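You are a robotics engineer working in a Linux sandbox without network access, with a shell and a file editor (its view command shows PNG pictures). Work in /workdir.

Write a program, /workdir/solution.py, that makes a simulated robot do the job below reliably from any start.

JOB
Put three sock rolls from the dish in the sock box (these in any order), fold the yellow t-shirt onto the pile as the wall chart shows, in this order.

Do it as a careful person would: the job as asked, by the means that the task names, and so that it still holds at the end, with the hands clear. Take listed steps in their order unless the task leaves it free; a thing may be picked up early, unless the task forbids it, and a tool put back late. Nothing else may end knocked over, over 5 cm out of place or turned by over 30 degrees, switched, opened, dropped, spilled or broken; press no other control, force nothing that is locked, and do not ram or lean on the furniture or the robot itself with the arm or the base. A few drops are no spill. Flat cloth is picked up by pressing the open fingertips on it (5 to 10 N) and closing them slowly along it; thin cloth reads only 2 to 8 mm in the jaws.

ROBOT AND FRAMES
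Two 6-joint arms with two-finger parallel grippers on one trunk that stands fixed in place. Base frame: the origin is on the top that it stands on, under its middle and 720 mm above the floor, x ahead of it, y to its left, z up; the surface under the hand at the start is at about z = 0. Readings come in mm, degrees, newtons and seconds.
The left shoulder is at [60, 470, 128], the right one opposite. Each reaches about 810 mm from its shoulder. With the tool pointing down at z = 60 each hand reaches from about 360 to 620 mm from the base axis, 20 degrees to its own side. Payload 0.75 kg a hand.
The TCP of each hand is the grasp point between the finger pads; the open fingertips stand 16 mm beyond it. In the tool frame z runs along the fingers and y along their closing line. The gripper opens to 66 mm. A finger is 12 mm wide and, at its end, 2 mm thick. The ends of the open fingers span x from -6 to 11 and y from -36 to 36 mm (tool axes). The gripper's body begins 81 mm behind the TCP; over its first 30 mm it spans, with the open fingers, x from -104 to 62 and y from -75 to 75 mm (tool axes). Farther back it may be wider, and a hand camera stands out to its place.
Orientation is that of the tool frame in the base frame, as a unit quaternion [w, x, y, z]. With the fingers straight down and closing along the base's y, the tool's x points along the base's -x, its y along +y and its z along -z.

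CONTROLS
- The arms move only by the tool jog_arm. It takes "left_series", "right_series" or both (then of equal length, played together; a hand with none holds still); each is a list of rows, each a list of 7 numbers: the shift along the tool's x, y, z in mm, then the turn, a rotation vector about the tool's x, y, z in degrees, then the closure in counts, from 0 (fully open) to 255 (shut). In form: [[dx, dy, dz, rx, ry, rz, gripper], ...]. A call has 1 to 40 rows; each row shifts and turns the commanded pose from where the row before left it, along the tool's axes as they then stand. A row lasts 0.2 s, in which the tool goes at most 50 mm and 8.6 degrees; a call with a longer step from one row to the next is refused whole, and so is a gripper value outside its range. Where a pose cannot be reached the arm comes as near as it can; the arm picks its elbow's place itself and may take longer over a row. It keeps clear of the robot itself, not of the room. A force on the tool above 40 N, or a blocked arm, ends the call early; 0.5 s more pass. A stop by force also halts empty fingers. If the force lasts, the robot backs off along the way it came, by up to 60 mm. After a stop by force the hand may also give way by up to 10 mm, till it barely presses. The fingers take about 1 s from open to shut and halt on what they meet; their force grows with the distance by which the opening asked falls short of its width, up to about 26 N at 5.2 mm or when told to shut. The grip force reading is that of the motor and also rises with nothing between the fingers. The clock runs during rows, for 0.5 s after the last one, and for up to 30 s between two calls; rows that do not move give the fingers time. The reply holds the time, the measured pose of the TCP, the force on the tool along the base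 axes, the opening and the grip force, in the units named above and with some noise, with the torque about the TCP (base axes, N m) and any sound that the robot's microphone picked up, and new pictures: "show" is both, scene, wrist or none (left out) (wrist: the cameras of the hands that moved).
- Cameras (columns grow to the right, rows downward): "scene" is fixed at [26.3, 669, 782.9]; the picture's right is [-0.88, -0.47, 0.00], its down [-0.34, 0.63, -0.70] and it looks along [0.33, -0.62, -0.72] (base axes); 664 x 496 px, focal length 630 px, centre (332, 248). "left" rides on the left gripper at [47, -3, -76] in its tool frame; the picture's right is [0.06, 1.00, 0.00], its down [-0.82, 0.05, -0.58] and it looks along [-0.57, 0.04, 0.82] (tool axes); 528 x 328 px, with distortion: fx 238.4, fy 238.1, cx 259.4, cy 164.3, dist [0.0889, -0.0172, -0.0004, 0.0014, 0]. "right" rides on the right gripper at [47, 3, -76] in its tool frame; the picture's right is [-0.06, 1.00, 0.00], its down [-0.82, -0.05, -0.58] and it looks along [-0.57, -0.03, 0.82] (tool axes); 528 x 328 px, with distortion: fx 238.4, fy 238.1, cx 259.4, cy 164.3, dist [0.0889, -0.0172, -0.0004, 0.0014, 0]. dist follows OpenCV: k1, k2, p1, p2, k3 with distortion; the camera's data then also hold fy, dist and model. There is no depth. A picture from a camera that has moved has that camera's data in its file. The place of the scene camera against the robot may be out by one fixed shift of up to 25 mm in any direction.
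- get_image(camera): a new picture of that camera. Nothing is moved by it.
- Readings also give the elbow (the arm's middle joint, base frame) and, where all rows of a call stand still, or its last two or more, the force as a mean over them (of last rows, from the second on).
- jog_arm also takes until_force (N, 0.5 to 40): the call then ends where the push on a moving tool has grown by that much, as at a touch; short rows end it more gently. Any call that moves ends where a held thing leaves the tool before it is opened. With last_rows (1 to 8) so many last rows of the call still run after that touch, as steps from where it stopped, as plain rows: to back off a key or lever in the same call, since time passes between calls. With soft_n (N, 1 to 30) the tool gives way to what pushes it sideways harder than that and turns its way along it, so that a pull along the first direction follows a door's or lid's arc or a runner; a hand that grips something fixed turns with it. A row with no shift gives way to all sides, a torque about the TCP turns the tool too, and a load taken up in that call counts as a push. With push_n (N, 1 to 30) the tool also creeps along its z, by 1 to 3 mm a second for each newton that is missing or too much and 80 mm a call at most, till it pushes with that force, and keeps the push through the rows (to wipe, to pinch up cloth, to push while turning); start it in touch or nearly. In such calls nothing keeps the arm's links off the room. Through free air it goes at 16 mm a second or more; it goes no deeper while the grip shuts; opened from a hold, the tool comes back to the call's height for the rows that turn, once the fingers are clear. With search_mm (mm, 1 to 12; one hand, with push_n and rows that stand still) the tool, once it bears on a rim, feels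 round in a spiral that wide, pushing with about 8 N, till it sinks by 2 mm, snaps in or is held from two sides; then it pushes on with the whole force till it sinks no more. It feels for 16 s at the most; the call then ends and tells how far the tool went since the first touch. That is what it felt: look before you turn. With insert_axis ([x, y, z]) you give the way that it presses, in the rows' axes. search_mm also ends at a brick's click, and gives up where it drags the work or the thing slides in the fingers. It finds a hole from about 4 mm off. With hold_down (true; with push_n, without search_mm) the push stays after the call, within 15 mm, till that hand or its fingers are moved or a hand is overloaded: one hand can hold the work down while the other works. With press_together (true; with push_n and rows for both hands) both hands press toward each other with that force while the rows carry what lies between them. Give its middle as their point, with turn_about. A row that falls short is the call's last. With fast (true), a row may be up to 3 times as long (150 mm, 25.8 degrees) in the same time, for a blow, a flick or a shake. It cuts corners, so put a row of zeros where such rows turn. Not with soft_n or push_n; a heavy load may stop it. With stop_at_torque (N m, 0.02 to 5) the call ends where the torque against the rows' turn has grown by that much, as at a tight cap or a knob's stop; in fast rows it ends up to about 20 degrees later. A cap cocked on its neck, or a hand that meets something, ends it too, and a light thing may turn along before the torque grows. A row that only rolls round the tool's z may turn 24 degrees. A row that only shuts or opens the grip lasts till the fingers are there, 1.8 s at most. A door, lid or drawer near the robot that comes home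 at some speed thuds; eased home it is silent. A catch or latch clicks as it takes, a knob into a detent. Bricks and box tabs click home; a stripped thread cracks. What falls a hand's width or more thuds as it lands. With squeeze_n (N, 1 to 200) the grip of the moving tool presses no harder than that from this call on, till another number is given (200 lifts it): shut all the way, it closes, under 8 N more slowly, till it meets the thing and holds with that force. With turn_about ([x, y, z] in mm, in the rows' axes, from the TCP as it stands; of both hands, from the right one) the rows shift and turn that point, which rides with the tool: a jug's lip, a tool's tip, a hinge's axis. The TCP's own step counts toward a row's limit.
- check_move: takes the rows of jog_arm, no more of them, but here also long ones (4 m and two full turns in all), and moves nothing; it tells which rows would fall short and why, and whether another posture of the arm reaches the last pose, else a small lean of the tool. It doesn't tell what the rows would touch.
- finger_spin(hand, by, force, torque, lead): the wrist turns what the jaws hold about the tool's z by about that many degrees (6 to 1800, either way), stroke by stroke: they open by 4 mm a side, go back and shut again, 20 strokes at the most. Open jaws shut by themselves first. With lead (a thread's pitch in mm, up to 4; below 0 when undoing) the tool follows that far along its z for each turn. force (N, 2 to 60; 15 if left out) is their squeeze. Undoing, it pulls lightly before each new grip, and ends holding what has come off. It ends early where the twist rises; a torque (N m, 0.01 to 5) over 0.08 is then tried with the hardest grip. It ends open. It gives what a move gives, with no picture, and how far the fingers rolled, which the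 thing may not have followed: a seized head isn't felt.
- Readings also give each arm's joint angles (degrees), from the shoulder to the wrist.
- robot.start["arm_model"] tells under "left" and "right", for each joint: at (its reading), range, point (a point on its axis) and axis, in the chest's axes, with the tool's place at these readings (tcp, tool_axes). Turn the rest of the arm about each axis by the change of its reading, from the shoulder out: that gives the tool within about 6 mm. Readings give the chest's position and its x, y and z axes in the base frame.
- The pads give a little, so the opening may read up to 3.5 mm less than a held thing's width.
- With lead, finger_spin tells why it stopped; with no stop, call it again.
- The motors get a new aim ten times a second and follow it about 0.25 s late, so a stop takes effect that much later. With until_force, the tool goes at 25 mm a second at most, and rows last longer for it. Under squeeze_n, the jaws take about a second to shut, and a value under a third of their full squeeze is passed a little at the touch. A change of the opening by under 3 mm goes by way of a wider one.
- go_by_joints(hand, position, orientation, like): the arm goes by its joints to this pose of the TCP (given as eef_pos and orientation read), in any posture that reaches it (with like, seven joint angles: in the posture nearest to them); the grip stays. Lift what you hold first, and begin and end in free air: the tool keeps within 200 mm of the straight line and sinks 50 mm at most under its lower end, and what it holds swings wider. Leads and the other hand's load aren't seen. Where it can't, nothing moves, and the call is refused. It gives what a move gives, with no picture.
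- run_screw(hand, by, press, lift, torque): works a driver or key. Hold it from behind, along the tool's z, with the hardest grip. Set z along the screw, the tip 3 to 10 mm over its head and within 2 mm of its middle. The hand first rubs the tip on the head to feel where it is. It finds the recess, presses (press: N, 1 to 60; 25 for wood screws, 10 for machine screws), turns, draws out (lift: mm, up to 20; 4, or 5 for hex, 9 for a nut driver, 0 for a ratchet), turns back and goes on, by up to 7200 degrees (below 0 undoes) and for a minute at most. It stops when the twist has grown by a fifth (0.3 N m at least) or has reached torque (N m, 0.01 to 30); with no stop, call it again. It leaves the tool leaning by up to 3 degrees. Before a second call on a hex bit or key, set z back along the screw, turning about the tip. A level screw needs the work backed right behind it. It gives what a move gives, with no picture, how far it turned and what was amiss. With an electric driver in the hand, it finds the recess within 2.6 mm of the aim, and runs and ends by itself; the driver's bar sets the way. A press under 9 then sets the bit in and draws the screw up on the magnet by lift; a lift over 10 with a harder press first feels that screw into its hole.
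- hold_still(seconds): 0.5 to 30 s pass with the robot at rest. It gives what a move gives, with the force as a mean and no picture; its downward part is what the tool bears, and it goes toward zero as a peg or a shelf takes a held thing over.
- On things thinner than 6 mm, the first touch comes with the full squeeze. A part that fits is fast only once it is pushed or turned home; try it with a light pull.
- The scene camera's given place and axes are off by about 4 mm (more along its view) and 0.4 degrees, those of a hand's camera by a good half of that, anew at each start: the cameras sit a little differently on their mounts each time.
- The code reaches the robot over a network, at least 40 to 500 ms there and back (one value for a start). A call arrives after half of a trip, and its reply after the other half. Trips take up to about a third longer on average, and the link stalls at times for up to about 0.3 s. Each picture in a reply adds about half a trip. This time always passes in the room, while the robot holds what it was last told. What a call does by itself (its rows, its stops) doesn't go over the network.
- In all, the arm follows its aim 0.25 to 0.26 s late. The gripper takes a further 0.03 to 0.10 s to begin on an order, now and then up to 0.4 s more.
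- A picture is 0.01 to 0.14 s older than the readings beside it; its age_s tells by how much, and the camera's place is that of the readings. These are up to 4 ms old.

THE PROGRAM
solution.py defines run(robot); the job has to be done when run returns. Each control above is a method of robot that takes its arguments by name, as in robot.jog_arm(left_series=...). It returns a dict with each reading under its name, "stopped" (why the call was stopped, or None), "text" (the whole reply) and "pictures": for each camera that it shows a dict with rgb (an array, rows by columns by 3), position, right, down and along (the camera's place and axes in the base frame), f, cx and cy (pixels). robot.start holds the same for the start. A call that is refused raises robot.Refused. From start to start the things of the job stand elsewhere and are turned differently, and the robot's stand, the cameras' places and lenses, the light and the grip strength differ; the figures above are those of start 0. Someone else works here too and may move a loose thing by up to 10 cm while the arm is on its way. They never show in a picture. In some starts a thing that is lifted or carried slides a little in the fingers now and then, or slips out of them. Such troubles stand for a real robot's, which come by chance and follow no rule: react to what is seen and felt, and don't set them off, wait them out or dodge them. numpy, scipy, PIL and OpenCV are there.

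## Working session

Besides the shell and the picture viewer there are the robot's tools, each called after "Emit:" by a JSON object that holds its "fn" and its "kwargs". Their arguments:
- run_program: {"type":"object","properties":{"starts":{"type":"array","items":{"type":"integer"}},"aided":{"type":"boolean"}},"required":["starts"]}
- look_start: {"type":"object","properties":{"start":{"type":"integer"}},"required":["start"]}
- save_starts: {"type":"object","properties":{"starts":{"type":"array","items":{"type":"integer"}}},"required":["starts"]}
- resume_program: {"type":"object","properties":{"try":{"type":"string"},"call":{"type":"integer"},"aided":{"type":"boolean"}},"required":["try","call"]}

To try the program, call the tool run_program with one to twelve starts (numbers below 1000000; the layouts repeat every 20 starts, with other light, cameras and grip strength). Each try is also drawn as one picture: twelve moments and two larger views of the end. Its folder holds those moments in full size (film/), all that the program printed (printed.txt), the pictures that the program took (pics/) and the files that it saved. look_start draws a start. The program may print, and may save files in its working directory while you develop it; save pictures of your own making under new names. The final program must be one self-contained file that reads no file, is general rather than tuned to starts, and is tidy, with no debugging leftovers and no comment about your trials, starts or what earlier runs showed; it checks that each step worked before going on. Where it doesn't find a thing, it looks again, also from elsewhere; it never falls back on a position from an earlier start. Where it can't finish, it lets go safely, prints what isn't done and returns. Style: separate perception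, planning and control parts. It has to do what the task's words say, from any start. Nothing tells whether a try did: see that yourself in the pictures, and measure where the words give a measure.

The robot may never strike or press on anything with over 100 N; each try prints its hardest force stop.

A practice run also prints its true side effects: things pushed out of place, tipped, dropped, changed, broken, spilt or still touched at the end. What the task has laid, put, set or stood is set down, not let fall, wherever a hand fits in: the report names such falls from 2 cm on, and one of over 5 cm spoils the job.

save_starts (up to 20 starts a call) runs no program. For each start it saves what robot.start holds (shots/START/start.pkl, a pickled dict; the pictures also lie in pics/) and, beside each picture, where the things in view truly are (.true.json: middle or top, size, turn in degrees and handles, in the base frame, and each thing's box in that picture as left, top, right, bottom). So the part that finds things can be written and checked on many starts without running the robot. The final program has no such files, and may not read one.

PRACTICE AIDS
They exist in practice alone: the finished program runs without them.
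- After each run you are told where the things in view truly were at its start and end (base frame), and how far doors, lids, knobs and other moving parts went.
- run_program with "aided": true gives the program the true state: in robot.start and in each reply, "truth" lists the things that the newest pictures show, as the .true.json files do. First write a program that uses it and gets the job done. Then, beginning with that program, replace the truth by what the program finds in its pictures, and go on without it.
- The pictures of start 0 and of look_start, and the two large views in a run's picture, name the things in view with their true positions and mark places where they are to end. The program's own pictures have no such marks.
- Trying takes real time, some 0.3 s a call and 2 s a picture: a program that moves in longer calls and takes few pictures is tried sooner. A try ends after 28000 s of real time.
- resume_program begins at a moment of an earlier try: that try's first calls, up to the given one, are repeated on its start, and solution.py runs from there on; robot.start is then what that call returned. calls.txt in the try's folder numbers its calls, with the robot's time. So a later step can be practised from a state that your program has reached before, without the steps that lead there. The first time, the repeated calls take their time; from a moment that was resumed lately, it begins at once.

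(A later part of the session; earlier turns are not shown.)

View /workdir/tmp/chart.png

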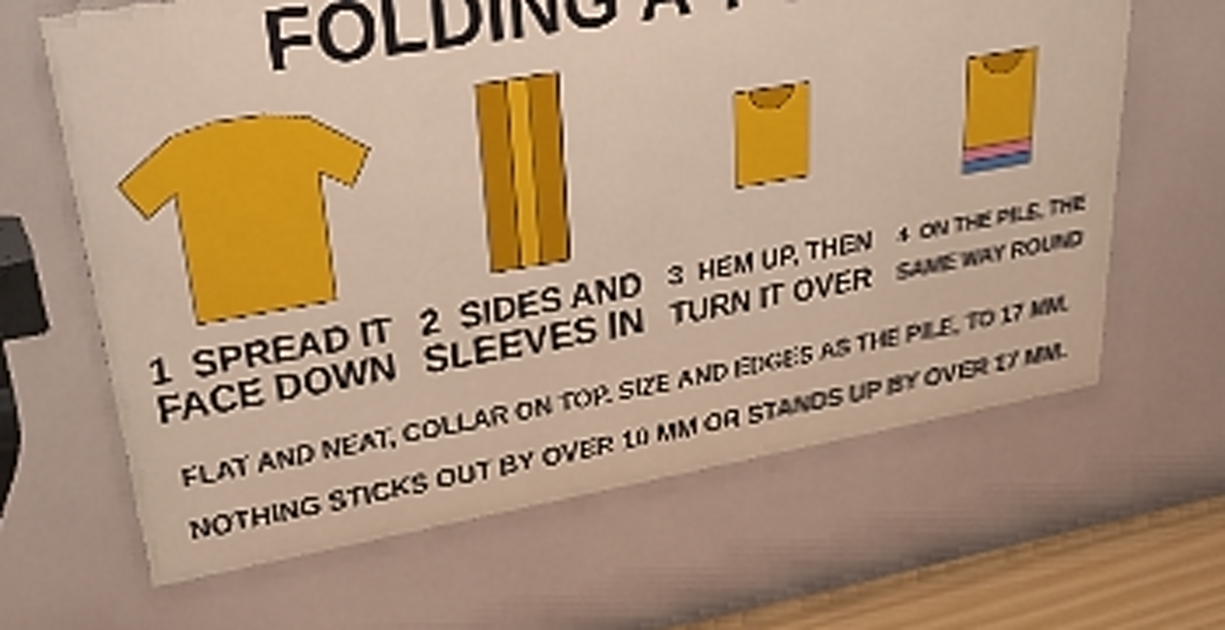

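```bash
cd /workdir; mkdir -p dev; cat > dev/lib0.py <<'EOF'
import numpy as np, time, pickle, os
from scipy.spatial.transform import Rotation as Rot
DOWN=np.diag([-1.,1,-1])
SH={'left':np.array([60,470,128.]),'right':np.array([60,-470,128.])}
def q2R(q): return Rot.from_quat([q[1],q[2],q[3],q[0]]).as_matrix()
def rv(v): return Rot.from_rotvec(np.radians(v)).as_matrix()
def ori(yaw=0,tilt=0,toward=0):
    a=np.radians(toward)
    return rv(tilt*np.array([np.sin(a),-np.cos(a),0]))@rv([0,0,yaw])@DOWN
def azim(h,p): return np.degrees(np.arctan2(p[1]-SH[h][1],p[0]-SH[h][0]))
class Bot:
    def __init__(s,robot):
        s.r=robot; s.last=robot.start; s.log=[]; s.n=0
        s.p={h:s.pos(h) for h in SH}; s.R={h:s.rot(h) for h in SH}
        s.g={h:(255 if s.last[h+'_width']<30 else 0) for h in SH}
        s.t0=time.time(); s.rec('start',s.last)
    def pos(s,h): return np.array(s.last[h+'_eef_pos'],float)
    def rot(s,h): return q2R(s.last[h+'_orientation'])
    def rec(s,tag,r):
        d=dict(r); d['tag']=tag; d['cmd']={h:(s.p[h].copy(),s.R[h].copy(),s.g[h]) for h in SH}
        with open('log.pkl','ab') as f: pickle.dump(d,f)
        print(s.n,tag,'t',r.get('time_s'),'real %.1f'%(time.time()-s.t0),r.get('stopped'),*[f"| {h[0]} {r[h+'_eef_pos']} e{np.round(s.pos(h)-s.p[h],1)} F{r[h+'_wrist_force']} w{r[h+'_width']}" for h in SH if h+'_width' in r],flush=True)
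        s.n+=1
    def go(s,tag='',step=40,rstep=8,wait=0,nmin=1,show=None,kw={},**T):
        n=nmin; D={}
        for h,(p,R,g) in T.items():
            p=s.p[h] if p is None else np.array(p,float); R=s.R[h] if R is None else R; g=s.g[h] if g is None else g
            w=np.degrees(Rot.from_matrix(s.R[h].T@R).as_rotvec()); D[h]=(p,R,g,w)
            n=max(n,int(np.ceil(max(np.linalg.norm(p-s.p[h])/step,np.linalg.norm(w)/rstep))))
        rows={}
        for h,(p,R,g,w) in D.items():
            rows[h]=[[*map(float,(s.R[h]@rv(w*i/n)).T@(p-s.p[h])/n),*map(float,w/n),int(round(s.g[h]+(g-s.g[h])*(i+1)/n))] for i in range(n)]+[[0]*6+[int(g)]]*wait
            s.p[h],s.R[h],s.g[h]=p,R,g
        for i in range(0,n+wait,40):
            k=dict(kw)
            if show and i+40>=n+wait: k['show']=show
            s.last=s.r.jog_arm(**{h+'_series':v[i:i+40] for h,v in rows.items()},**k); s.rec(tag,s.last)
        return s.last
    def img(s,c,tag=''):
        r=s.r.get_image(camera=c); s.rec('img '+c+' '+tag,r); return r
def shirt(r):
    for t in r.get('truth') or []:
        if 'yellow' in t['name']: return t
EOF
cat dev/lib0.py > solution.py; cat >> solution.py <<'EOF'
def run(robot):
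    print(os.getcwd()); print(robot.start['truth'])
    b=Bot(robot); S=shirt(robot.start); c=np.array(S['centre'])
    r=b.go('still',wait=2,right=(None,None,None)); print(r['text'])
    r=b.go('still',wait=2,right=(None,None,None))
    p=c+[0,0,170]; a=azim('right',p)
    r=b.go('above',right=(p,ori(a),0),wait=2,show='both'); print(r['text']); print(r['truth'])
    r=b.go('still',wait=2,right=(None,None,None))
    k=np.array(S['own_corners'][2]); print(k)
    h='right' if k[1]<-60 else 'left'
    if h=='left': b.go('away',right=([300,-350,250],ori(30),0))
    a=azim(h,k); k=k+(c-k)/np.linalg.norm(c-k)*15
    b.go('above',**{h:([k[0],k[1],150],ori(a),80)},wait=2,show='wrist')
    b.go('above',**{h:([k[0],k[1],45],ori(a),80)},wait=2,show='both')
    r=b.go('press',**{h:(None,None,None)},wait=10,kw=dict(push_n=6),show='both'); print(r['text'])
    r=b.go('close',**{h:(None,None,255)},nmin=8,wait=2,kw=dict(push_n=6),show='both'); print(r['text'])
    r=b.go('lift',**{h:([300,-50,200],ori(a,20,a),255)},wait=2,show='both'); print(shirt(r))
    r=b.go('lift',**{h:([300,-50,400],ori(a,60,a),255)},wait=2,show='both'); print(shirt(r))
    r=b.go('lift',**{h:([300,-50,600],ori(a,90,a),255)},wait=2,show='both'); print(shirt(r))
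    r=b.img('scene'); print(r.keys(), r['text'])
EOF
```

```text
(no output)
```

Emit:
{"fn": "run_program", "kwargs": {"starts": [4,5], "aided": true}}

```text
start 4: the program ran to its end; ended at 25 s after 12 calls; force stops 0; side effects: small tee is still touched; picture: runs/002_start4/film.png
truly, at the start (base frame, mm): sock roll middle [455.0, 398.0, 22.0], turned -90.0 degrees; sock box top [272.0, 305.0, 4.0], turned -75.0 degrees; sock roll middle [464.0, 327.0, 22.0], turned -83.0 degrees; sock roll middle [473.0, 256.0, 22.0], turned -76.0 degrees; small yellow t-shirt middle [288.0, -51.0, 32.0], its own corners (two of the hem, then the upper outer ends) [[209.0, -55.0, 1.0], [281.0, -47.0, 1.0], [337.0, -149.0, 1.0], [233.0, 26.0, 1.0]], the middle of its top edge [372.0, -73.0, 5.0], 21% lying open; folded pink t-shirt middle [357.0, -435.0, 31.0], turned -104.0 degrees; folded blue t-shirt middle [365.0, -447.0, 10.0], turned -107.0 degrees; sock box middle [272.0, 305.0, 28.0], turned -75.0 degrees; dish middle [464.0, 327.0, 8.0], turned -83.0 degrees
truly, at the end (base frame, mm): sock roll middle [455.0, 398.0, 22.0], turned -90.0 degrees; sock box top [272.0, 305.0, 4.0], turned -75.0 degrees; sock roll middle [464.0, 327.0, 22.0], turned -83.0 degrees; sock roll middle [473.0, 256.0, 22.0], turned -76.0 degrees; small yellow t-shirt middle [309.0, -9.0, 356.0], its own corners (two of the hem, then the upper outer ends) [[294.0, 90.0, 153.0], [257.0, -58.0, 304.0], [305.0, -33.0, 555.0], [330.0, -24.0, 156.0]], the middle of its top edge [308.0, -77.0, 379.0], 11% lying open; sock box middle [272.0, 305.0, 28.0], turned -75.0 degrees; dish middle [464.0, 327.0, 8.0], turned -83.0 degrees
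 0.2 -26.3] F[-2.3, -2.1, 7.2] w4.0
time_s: 17.7
left_eef_pos: [316.2, 323.0, 338.1]
left_orientation: [-0.002, 0.002, 1.0, 0.004]
left_wrist_force: [0.6, -0.2, 0.8]
left_mean force: [0.26, 0.12, 0.25]
left_ft_torque: [-0.01, 0.06, -0.02]
left_width: 66.1
left_gripper_force: 0.0
left_joint angles: [30.0, -8.3, 0.0, 78.0, -0.3, 110.8, 29.7]
left_elbow: [73.1, 461.9, 433.0]
right_eef_pos: [332.7, -135.9, 18.7]
right_orientation: [0.006, -0.416, 0.91, -0.005]
right_wrist_force: [-2.3, -2.1, 7.2]
right_mean force: [-0.04, -0.76, 8.51]
right_ft_torque: [0.09, -0.06, -0.01]
right_width: 4.0
right_gripper_force: 25.0
right_joint angles: [51.1, 23.9, 0.0, 98.2, -0.9, 57.5, 2.4]
right_elbow: [171.1, -333.0, 378.0]
right joints allow a turn about the tool's z of: [170.0, -170.0]
chest position: [0.0, -0.2, 128.0]
chest axes: [[1.0, 0.0, 0.0001], [0.0, 1.0, 0.0], [-0.0001, 0.0, 1.0]]
9 lift t 20.0 real 65.4 None | l [316.2, 322.9, 338.1] e[ 0.  -0.5 -0.3] F[0.7, -0.2, -0.4] w66.1 | r [300.7, -51.4, 150.3] e[  0.7  -1.4 -49.7] F[0.4, -1.3, -4.4] w4.0
{'name': 'small yellow t-shirt', 'centre': [282.0, -23.0, 49.0], 'corners': [[326.0, 45.0, 63.0], [217.0, 49.0, 4.0], [210.0, -79.0, 5.0], [386.0, -93.0, 17.0]], 'top_z': 157.0, 'own_corners': [[208.0, -54.0, 1.0], [281.0, -55.0, 2.0], [300.0, -53.0, 131.0], [233.0, 26.0, 1.0]], 'lies_open': 0.17, 'neck': [376.0, -73.0, 5.0]}
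10 lift t 22.3 real 76.9 None | l [316.2, 322.9, 338.1] e[ 0.  -0.5 -0.3] F[0.3, 1.2, 0.3] w66.1 | r [300.7, -45.7, 351.9] e[  0.7   4.3 -48.1] F[2.0, 1.8, -1.5] w4.0
{'name': 'small yellow t-shirt', 'centre': [303.0, -13.0, 144.0], 'corners': [[250.0, 46.0, 9.0], [215.0, -80.0, 5.0], [377.0, -81.0, 110.0], [375.0, 12.0, 13.0]], 'top_z': 367.0, 'own_corners': [[214.0, -56.0, 2.0], [332.0, -71.0, 83.0], [307.0, -38.0, 336.0], [304.0, 48.0, 1.0]], 'lies_open': 0.14, 'neck': [344.0, -77.0, 155.0]}
11 lift t 24.6 real 89.1 None | l [316.2, 322.9, 338.1] e[ 0.  -0.5 -0.3] F[-0.2, 0.6, -0.7] w66.1 | r [294.0, -46.2, 562.5] e[ -6.    3.8 -37.5] F[-1.7, -5.9, -6.0] w3.8
{'name': 'small yellow t-shirt', 'centre': [307.0, -17.0, 356.0], 'corners': [[324.0, 88.0, 179.0], [234.0, -50.0, 306.0], [316.0, -109.0, 337.0], [345.0, 78.0, 154.0]], 'top_z': 585.0, 'own_corners': [[336.0, 75.0, 150.0], [242.0, -58.0, 307.0], [305.0, -33.0, 554.0], [313.0, -46.0, 157.0]], 'lies_open': 0.1, 'neck': [295.0, -85.0, 382.0]}
12 img scene  t None real 91.7 None
dict_keys(['stopped', 'text', 'taken', 'truth', 'pictures']) taken

start 5: the program ran to its end; ended at 28 s after 13 calls; force stops 0; side effects: small tee is still touched; picture: runs/002_start5/film.png
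truly, at the start (base frame, mm): sock roll middle [448.0, 243.0, 22.0], turned -82.0 degrees; sock box top [274.0, 333.0, 4.0], turned -86.0 degrees; sock roll middle [447.0, 315.0, 22.0], turned -89.0 degrees; sock roll middle [446.0, 387.0, 22.0], turned -96.0 degrees; small yellow t-shirt middle [282.0, -69.0, 32.0], its own corners (two of the hem, then the upper outer ends) [[361.0, -65.0, 1.0], [289.0, -73.0, 1.0], [233.0, 29.0, 1.0], [337.0, -146.0, 1.0]], the middle of its top edge [198.0, -47.0, 5.0], 20% lying open; folded pink t-shirt middle [374.0, -440.0, 31.0], turned -91.0 degrees; folded blue t-shirt middle [384.0, -450.0, 10.0], turned -94.0 degrees; sock box middle [274.0, 333.0, 28.0], turned -86.0 degrees; dish middle [447.0, 315.0, 8.0], turned -89.0 degrees
truly, at the end (base frame, mm): sock roll middle [448.0, 243.0, 22.0], turned -82.0 degrees; sock box top [274.0, 333.0, 4.0], turned -86.0 degrees; sock roll middle [447.0, 315.0, 22.0], turned -89.0 degrees; small yellow t-shirt middle [312.0, -76.0, 327.0], its own corners (two of the hem, then the upper outer ends) [[232.0, -53.0, 112.0], [370.0, -63.0, 272.0], [310.0, -59.0, 549.0], [322.0, -46.0, 134.0]], the middle of its top edge [392.0, -56.0, 368.0], 10% lying open; folded pink t-shirt middle [374.0, -440.0, 31.0], turned -91.0 degrees; folded blue t-shirt middle [384.0, -450.0, 10.0], turned -94.0 degrees
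] F[2.5, 0.7, 0.5] w66.0
time_s: 21.2
left_eef_pos: [239.5, 14.5, 16.8]
left_orientation: [0.004, 0.563, 0.826, 0.003]
left_wrist_force: [-0.7, 0.5, 9.2]
left_mean force: [-0.32, -1.15, 8.93]
left_ft_torque: [0.06, 0.14, 0.03]
left_width: 2.8
left_gripper_force: 32.2
left_joint angles: [68.7, 34.0, 0.0, 81.0, -0.5, 64.8, 0.3]
left_elbow: [139.0, 268.1, 343.0]
right_eef_pos: [301.3, -348.5, 247.2]
right_orientation: [-0.001, -0.258, 0.966, -0.004]
right_wrist_force: [2.5, 0.7, 0.5]
right_mean force: [2.99, 1.95, 0.4]
right_ft_torque: [0.03, -0.08, -0.01]
right_width: 66.0
right_gripper_force: 0.1
right_joint angles: [27.0, -16.6, 0.0, 103.8, -0.4, 93.0, -3.0]
right_elbow: [34.1, -482.8, 432.9]
left joints allow a turn about the tool's z of: [170.0, -170.0]
chest position: [-0.1, -0.1, 127.9]
chest axes: [[1.0, 0.0, 0.0001], [0.0, 1.0, 0.0], [-0.0001, 0.0, 1.0]]
10 lift t 23.3 real 58.9 None | l [297.8, -50.1, 147.8] e[ -2.2  -0.1 -52.2] F[-1.6, 2.1, -3.6] w2.8 | r [301.2, -348.6, 247.3] e[ 1.2  1.4 -2.7] F[2.4, 1.2, 0.7] w66.0
{'name': 'small yellow t-shirt', 'centre': [304.0, -94.0, 48.0], 'corners': [[240.0, -3.0, 5.0], [239.0, -145.0, 4.0], [353.0, -169.0, 4.0], [361.0, -32.0, 66.0]], 'top_z': 148.0, 'own_corners': [[364.0, -68.0, 2.0], [303.0, -45.0, 2.0], [299.0, -38.0, 134.0], [337.0, -146.0, 1.0]], 'lies_open': 0.16, 'neck': [206.0, -36.0, 4.0]}
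11 lift t 25.3 real 68.4 None | l [300.3, -59.1, 345.0] e[  0.3  -9.1 -55. ] F[3.6, -9.0, 3.8] w2.8 | r [301.3, -348.8, 247.3] e[ 1.3  1.2 -2.7] F[2.5, 0.4, 0.5] w66.0
{'name': 'small yellow t-shirt', 'centre': [328.0, -85.0, 122.0], 'corners': [[292.0, -23.0, 81.0], [258.0, -128.0, 6.0], [346.0, -170.0, 3.0], [382.0, -21.0, 20.0]], 'top_z': 351.0, 'own_corners': [[364.0, -68.0, 2.0], [301.0, -88.0, 54.0], [308.0, -58.0, 327.0], [333.0, -146.0, 1.0]], 'lies_open': 0.11, 'neck': [318.0, -29.0, 132.0]}
12 lift t 27.4 real 77.0 None | l [297.3, -52.3, 562.5] e[ -2.7  -2.3 -37.5] F[-4.8, 8.2, -8.1] w2.8 | r [301.1, -348.9, 247.4] e[ 1.1  1.1 -2.6] F[2.4, 1.4, 2.1] w66.0
{'name': 'small yellow t-shirt', 'centre': [309.0, -74.0, 327.0], 'corners': [[392.0, -30.0, 316.0], [230.0, -42.0, 132.0], [275.0, -121.0, 198.0], [360.0, -113.0, 252.0]], 'top_z': 574.0, 'own_corners': [[239.0, -51.0, 112.0], [351.0, -51.0, 272.0], [310.0, -59.0, 548.0], [310.0, -47.0, 133.0]], 'lies_open': 0.09, 'neck': [387.0, -51.0, 366.0]}
13 img scene  t None real 78.3 None
dict_keys(['stopped', 'text', 'taken', 'truth', 'pictures']) taken
```

```bash
cd /workdir; ls -R runs | head -80; cat runs/002_start4/printed.txt | cut -c1-260 | grep -v '^left_\|^chest'; cat runs/002_start4/calls.txt | cut -c1-200
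```

```text
runs:
002_start4
002_start5

runs/002_start4:
calls.txt
film
film.png
log.pkl
pics
printed.txt
solution.py

runs/002_start4/film:
00_0s.png
01_6s.png
02_11s.png
03_11s.png
04_14s.png
05_18s.png
06_20s.png
07_22s.png
08_25s.png
09_25s.png
10_25s.png
11_25s.png

runs/002_start4/pics:
000_left.json
000_left.png
000_right.json
000_right.png
000_scene.json
000_scene.png
003_right.json
003_right.png
003_scene.json
003_scene.png
005_right.json
005_right.png
006_right.json
006_right.png
006_scene.json
006_scene.png
007_right.json
007_right.png
007_scene.json
007_scene.png
008_right.json
008_right.png
008_scene.json
008_scene.png
009_right.json
009_right.png
009_scene.json
009_scene.png
010_right.json
010_right.png
010_scene.json
010_scene.png
011_right.json
011_right.png
011_scene.json
011_scene.png
012_scene.json
012_scene.png

runs/002_start5:
calls.txt
film
film.png
log.pkl
pics
printed.txt
solution.py

runs/002_start5/film:
00_0s.png
01_6s.png
02_12s.png
/workdir/runs/002_start4
[{'name': 'sock roll', 'centre': [455.0, 398.0, 22.0], 'size': [40.0, 64.0, 35.0], 'yaw': -90.0, 'tilt': 0, 'foot_top_z': [4.0, 39.0]}, {'name': 'sock box', 'top': [272.0, 305.0, 4.0], 'size': [214.0, 124.0], 'yaw': -75.0}, {'name': 'sock roll', 'centre': [464
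0 start t 0.0 real 0.0 None | l [316.2, 323.4, 338.4] e[0. 0. 0.] F[0.3, 0.1, -1.6] w66.1 | r [395.9, -470.1, 204.1] e[0. 0. 0.] F[-0.2, -0.3, -1.0] w66.1
1 still t 1.2 real 1.1 None | l [316.2, 323.4, 338.3] e[ 0.   0.  -0.1] F[0.2, -0.3, 0.4] w66.1 | r [395.9, -470.0, 204.0] e[ 0.   0.1 -0.1] F[0.3, 0.0, -0.3] w66.1
time_s: 1.2
right_eef_pos: [395.9, -470.0, 204.0]
right_orientation: [-0.006, -0.002, 1.0, 0.0]
right_wrist_force: [0.3, 0.0, -0.3]
right_mean force: [0.6, 0.49, 0.67]
right_ft_torque: [-0.03, 0.14, -0.01]
right_width: 66.1
right_gripper_force: 0.0
right_joint angles: [0.1, -3.8, 0.0, 99.1, 0.0, 85.5, -0.3]
right_elbow: [100.1, -470.1, 431.0]
right joints allow a turn about the tool's z of: [170.0, -170.0]
2 still t 2.5 real 2.3 None | l [316.2, 323.3, 338.3] e[ 0.  -0.1 -0.1] F[0.8, -0.1, 1.0] w66.1 | r [395.9, -470.0, 204.0] e[ 0.   0.1 -0.1] F[0.6, 0.1, 1.0] w66.1
3 above t 5.9 real 6.3 None | l [316.2, 323.2, 338.2] e[ 0.  -0.2 -0.2] F[0.5, -0.4, 0.6] w66.1 | r [287.7, -51.0, 198.9] e[-0.3  0.  -3.1] F[-4.5, -9.0, -4.4] w66.1
time_s: 5.9
right_eef_pos: [287.7, -51.0, 198.9]
right_orientation: [0.0, -0.507, 0.862, -0.009]
right_wrist_force: [-4.5, -9.0, -4.4]
right_mean force: [-4.12, -7.75, -3.9]
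right_ft_torque: [0.14, -0.12, 0.0]
right_width: 66.1
right_gripper_force: 0.1
right_joint angles: [61.9, 24.8, 0.0, 60.8, -0.9, 95.0, 0.8]
right_elbow: [145.0, -311.8, 375.8]
right joints allow a turn about the tool's z of: [170.0, -170.0]
[{'name': 'sock roll', 'centre': [455.0, 398.0, 22.0], 'size': [40.0, 64.0, 35.0], 'yaw': -90.0, 'tilt': 0, 'foot_top_z': [4.0, 39.0]}, {'name': 'sock box', 'top': [272.0, 305.0, 4.0], 'size': [214.0, 124.0], 'yaw': -75.0}, {'name': 'sock roll', 'centre': [464
4 still t 7.4 real 7.5 None | l [316.2, 323.2, 338.2] e[ 0.  -0.2 -0.2] F[0.8, 1.4, 0.3] w66.1 | r [287.5, -50.5, 199.1] e[-0.5  0.5 -2.9] F[-4.5, -7.8, -4.0] w66.1
[ 337. -149.    1.]
5 above t 9.1 real 9.6 None | l [316.2, 323.1, 338.2] e[ 0.  -0.3 -0.2] F[0.1, 1.1, 1.6] w66.1 | r [329.5, -133.7, 140.0] e[ -1.    2.4 -10. ] F[5.9, 7.2, 0.6] w45.7
6 above t 10.9 real 15.1 None | l [316.2, 323.1, 338.2] e[ 0.  -0.3 -0.2] F[0.0, 0.7, 0.0] w66.1 | r [330.7, -135.0, 48.4] e[0.2 1.1 3.4] F[0.7, 1.4, 2.7] w45.7
7 press t 14.0 real 34.2 None | l [316.2, 323.0, 338.1] e[ 0.  -0.4 -0.3] F[0.6, 0.0, 0.3] w66.1 | r [332.2, -133.9, 18.6] e[  1.7   2.2 -26.4] F[-0.6, 0.0, 10.1] w45.7
time_s: 14.0
right_eef_pos: [332.2, -133.9, 18.6]
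right_orientation: [0.008, -0.418, 0.908, -0.004]
right_wrist_force: [-0.6, 0.0, 10.1]
right_mean force: [0.92, 1.38, 4.05]
right_ft_torque: [-0.09, 0.18, 0.01]
right_width: 45.7
right_gripper_force: 0.0
right_joint angles: [51.4, 23.9, 0.0, 98.2, -1.0, 57.2, 2.5]
right_elbow: [170.1, -332.0, 378.1]
right joints allow a turn about the tool's z of: [170.0, -170.0]
8 close t 17.7 real 52.2 None | l [316.2, 323.0, 338.1] e[ 0.  -0.4 -0.3] F[0.6, -0.2, 0.8] w66.1 | r [332.7, -135.9, 18.7] e[  2.2   0.2 -26.3] F[-2.3, -2.1, 7.2] w4.0
time_s: 17.7
right_eef_pos: [332.7, -135.9, 18.7]
right_orientation: [0.006, -0.416, 0.91, -0.005]
right_wrist_force: [-2.3, -2.1, 7.2]
right_mean force: [-0.04, -0.76, 8.51]
right_ft_torque: [0.09, -0.06, -0.01]
right_width: 4.0
right_gripper_force: 25.0
right_joint angles: [51.1, 23.9, 0.0, 98.2, -0.9, 57.5, 2.4]
right_elbow: [171.1, -333.0, 378.0]
right joints allow a turn about the tool's z of: [170.0, -170.0]
9 lift t 20.0 real 65.4 None | l [316.2, 322.9, 338.1] e[ 0.  -0.5 -0.3] F[0.7, -0.2, -0.4] w66.1 | r [300.7, -51.4, 150.3] e[  0.7  -1.4 -49.7] F[0.4, -1.3, -4.4] w4.0
{'name': 'small yellow t-shirt', 'centre': [282.0, -23.0, 49.0], 'corners': [[326.0, 45.0, 63.0], [217.0, 49.0, 4.0], [210.0, -79.0, 5.0], [386.0, -93.0, 17.0]], 'top_z': 157.0, 'own_corners': [[208.0, -54.0, 1.0], [281.0, -55.0, 2.0], [300.0, -53.0, 131.0], [
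10 lift t 22.3 real 76.9 None | l [316.2, 322.9, 338.1] e[ 0.  -0.5 -0.3] F[0.3, 1.2, 0.3] w66.1 | r [300.7, -45.7, 351.9] e[  0.7   4.3 -48.1] F[2.0, 1.8, -1.5] w4.0
{'name': 'small yellow t-shirt', 'centre': [303.0, -13.0, 144.0], 'corners': [[250.0, 46.0, 9.0], [215.0, -80.0, 5.0], [377.0, -81.0, 110.0], [375.0, 12.0, 13.0]], 'top_z': 367.0, 'own_corners': [[214.0, -56.0, 2.0], [332.0, -71.0, 83.0], [307.0, -38.0, 336.0]
11 lift t 24.6 real 89.1 None | l [316.2, 322.9, 338.1] e[ 0.  -0.5 -0.3] F[-0.2, 0.6, -0.7] w66.1 | r [294.0, -46.2, 562.5] e[ -6.    3.8 -37.5] F[-1.7, -5.9, -6.0] w3.8
{'name': 'small yellow t-shirt', 'centre': [307.0, -17.0, 356.0], 'corners': [[324.0, 88.0, 179.0], [234.0, -50.0, 306.0], [316.0, -109.0, 337.0], [345.0, 78.0, 154.0]], 'top_z': 585.0, 'own_corners': [[336.0, 75.0, 150.0], [242.0, -58.0, 307.0], [305.0, -33.0
12 img scene  t None real 91.7 None
dict_keys(['stopped', 'text', 'taken', 'truth', 'pictures']) taken
1 1.2 s jog_arm
2 2.5 s jog_arm
3 5.9 s jog_arm
4 7.4 s jog_arm
5 9.1 s jog_arm
6 10.9 s jog_arm
7 14.0 s jog_arm
8 17.7 s jog_arm
9 20.0 s jog_arm
10 22.3 s jog_arm
11 24.6 s jog_arm
12 25.0 s get_image
```

View /workdir/runs/002_start4/film.png

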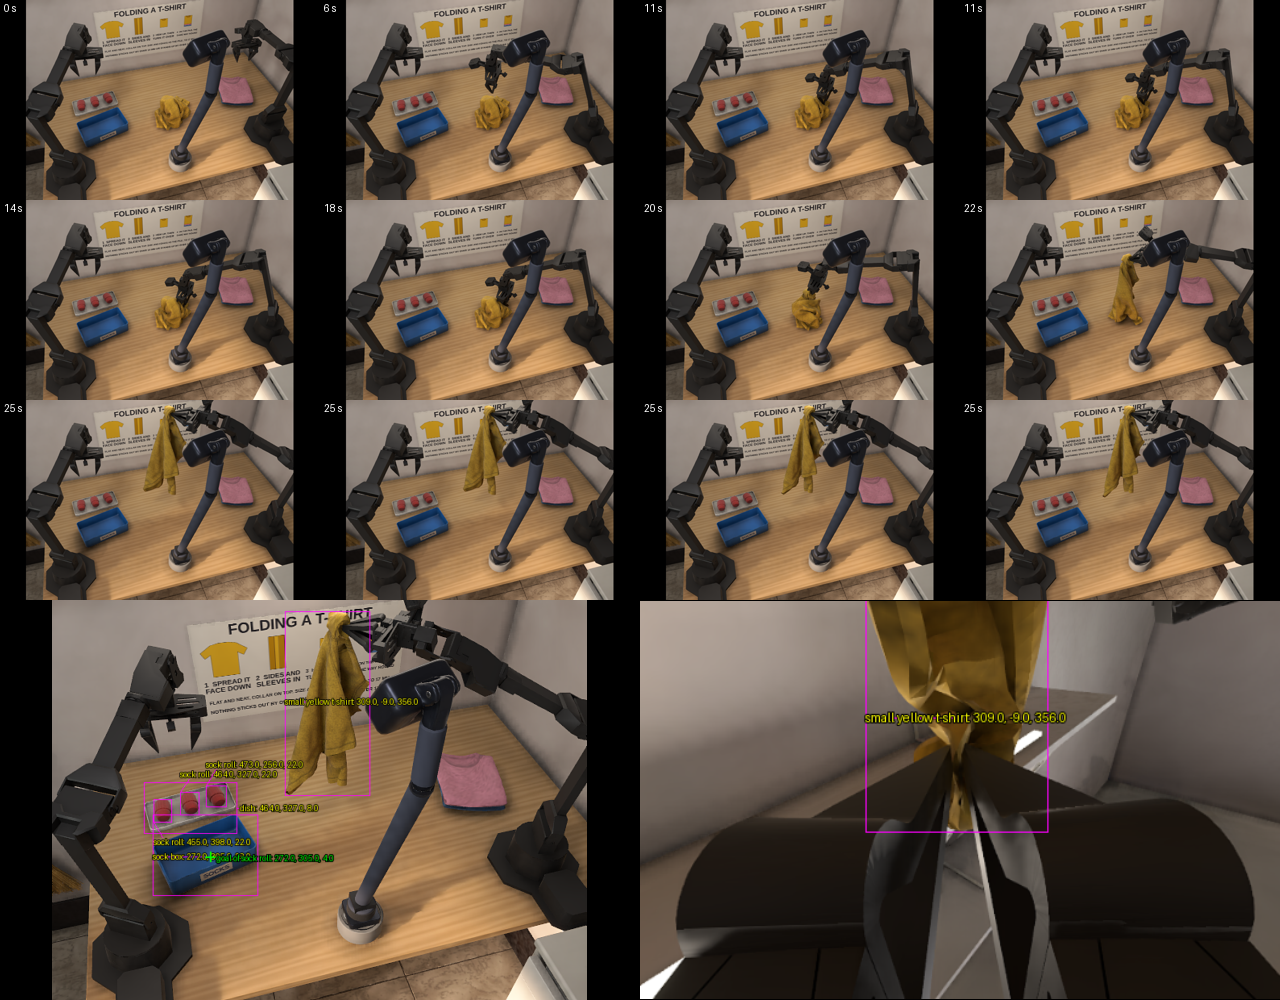

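```bash
cd /workdir; cat > dev/mont.py <<'EOF'
import sys,cv2,numpy as np,os
def mont(ims,out,cols=3,scale=1,labels=None):
    ims=[cv2.resize(i,None,fx=scale,fy=scale,interpolation=cv2.INTER_CUBIC if scale>1 else cv2.INTER_AREA) for i in ims]
    H=max(i.shape[0] for i in ims); W=max(i.shape[1] for i in ims)
    rows=(len(ims)+cols-1)//cols; M=np.zeros((rows*H,cols*W,3),np.uint8)
    for k,i in enumerate(ims):
        y,x=k//cols*H,k%cols*W; M[y:y+i.shape[0],x:x+i.shape[1]]=i
        if labels: cv2.putText(M,labels[k],(x+4,y+14),0,.5,(0,0,0),3); cv2.putText(M,labels[k],(x+4,y+14),0,.5,(255,255,255),1)
    cv2.imwrite(out,M)
if __name__=='__main__':
    cols,scale=int(sys.argv[1]),float(sys.argv[2]); fs=sys.argv[3:]
    mont([cv2.imread(f) for f in fs],'/workdir/tmp/m.png',cols,scale,[f.replace('runs/','').replace('pics/','').replace('.png','').replace('start','s') for f in fs])
EOF
python3 dev/mont.py 3 1 runs/002_start4/pics/0{03,05,06,07,08,09,10,11}_right.png runs/002_start5/pics/006_left.png
```

```text
(no output)
```

View /workdir/tmp/m.png

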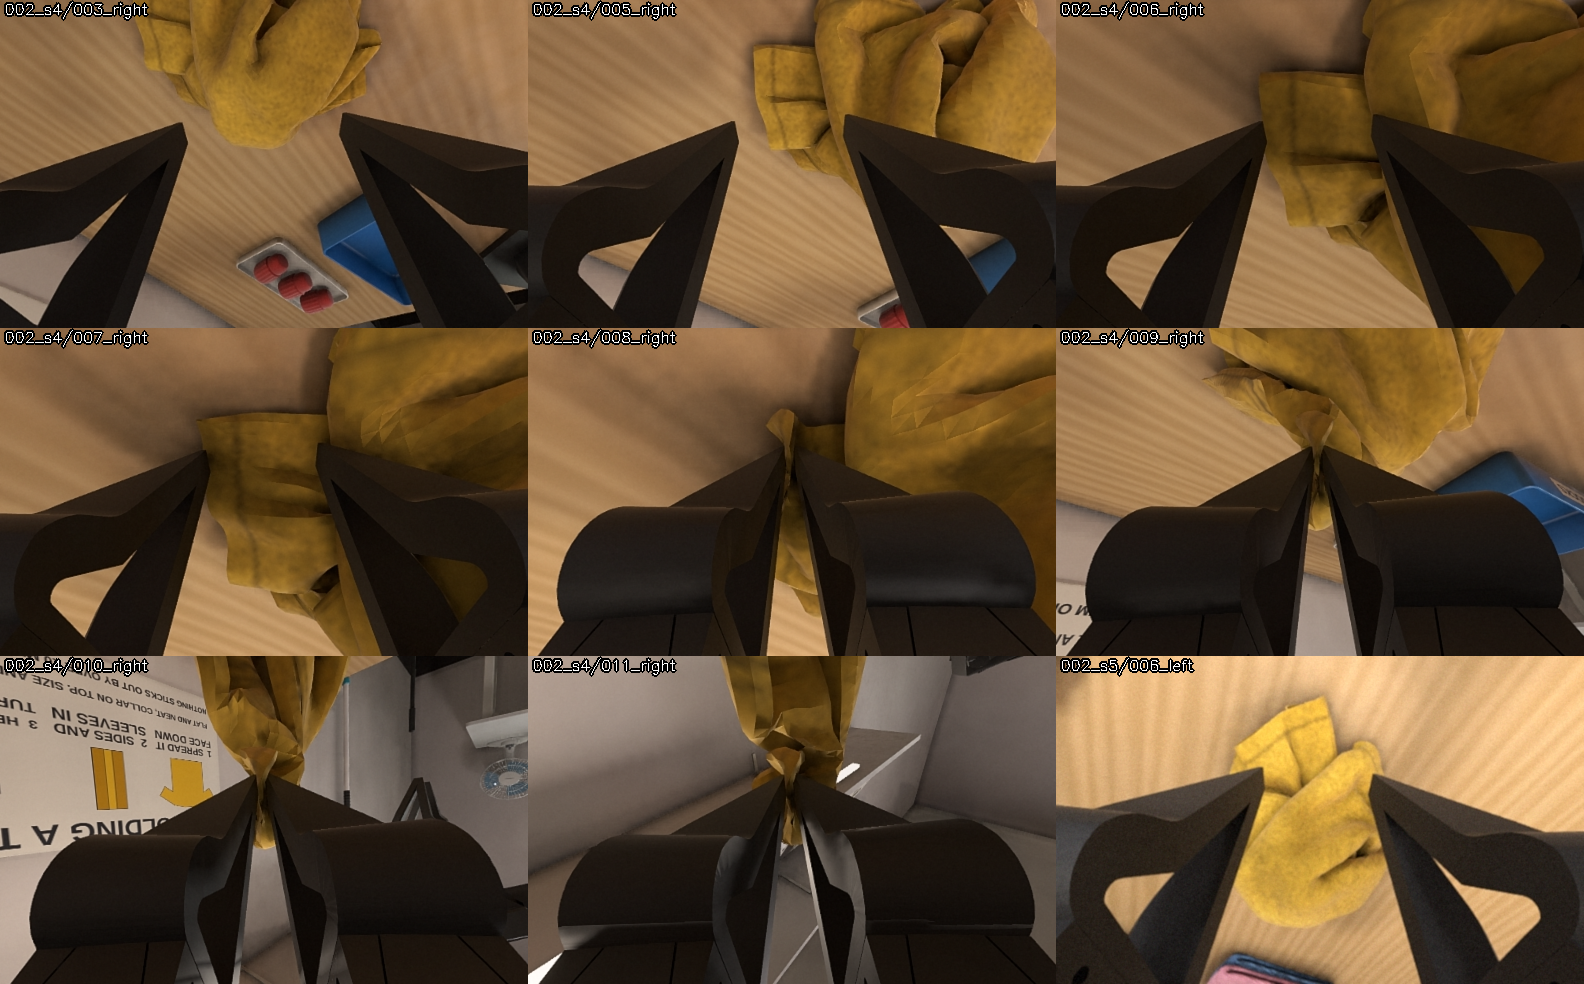

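```bash
cd /workdir; cat dev/lib0.py > solution.py; cat >> solution.py <<'EOF'
def run(robot):
    b=Bot(robot); print('wall',time.time()%10000)
    r=robot.check_move(right_series=[[0,0,0,0,0,0,0]]); print(r)
    r=robot.check_move(right_series=[[-900,0,0,0,0,0,0]]); print(r)
    def P(h,x,y,z,dyaw,tilt,dtow=0):
        if h=='right': y=-y; dyaw=-dyaw; dtow=-dtow
        a=azim(h,[x,y]); return ([x,y,z],ori(a+dyaw,tilt,a+dtow),0)
    for q in [(330,330,200,0,0),(330,330,200,60,0),(400,330,200,-60,0),(300,200,300,0,0),(300,200,300,70,0),(250,200,250,0,20),(450,200,250,-50,10),(350,250,330,0,-10),(350,330,450,160,40),(330,330,200,0,0)]:
        b.go('v',wait=2,show='wrist',left=P('left',*q),right=P('right',*q))
    print('wall',time.time()%10000)
EOF
```

```text
(no output)
```

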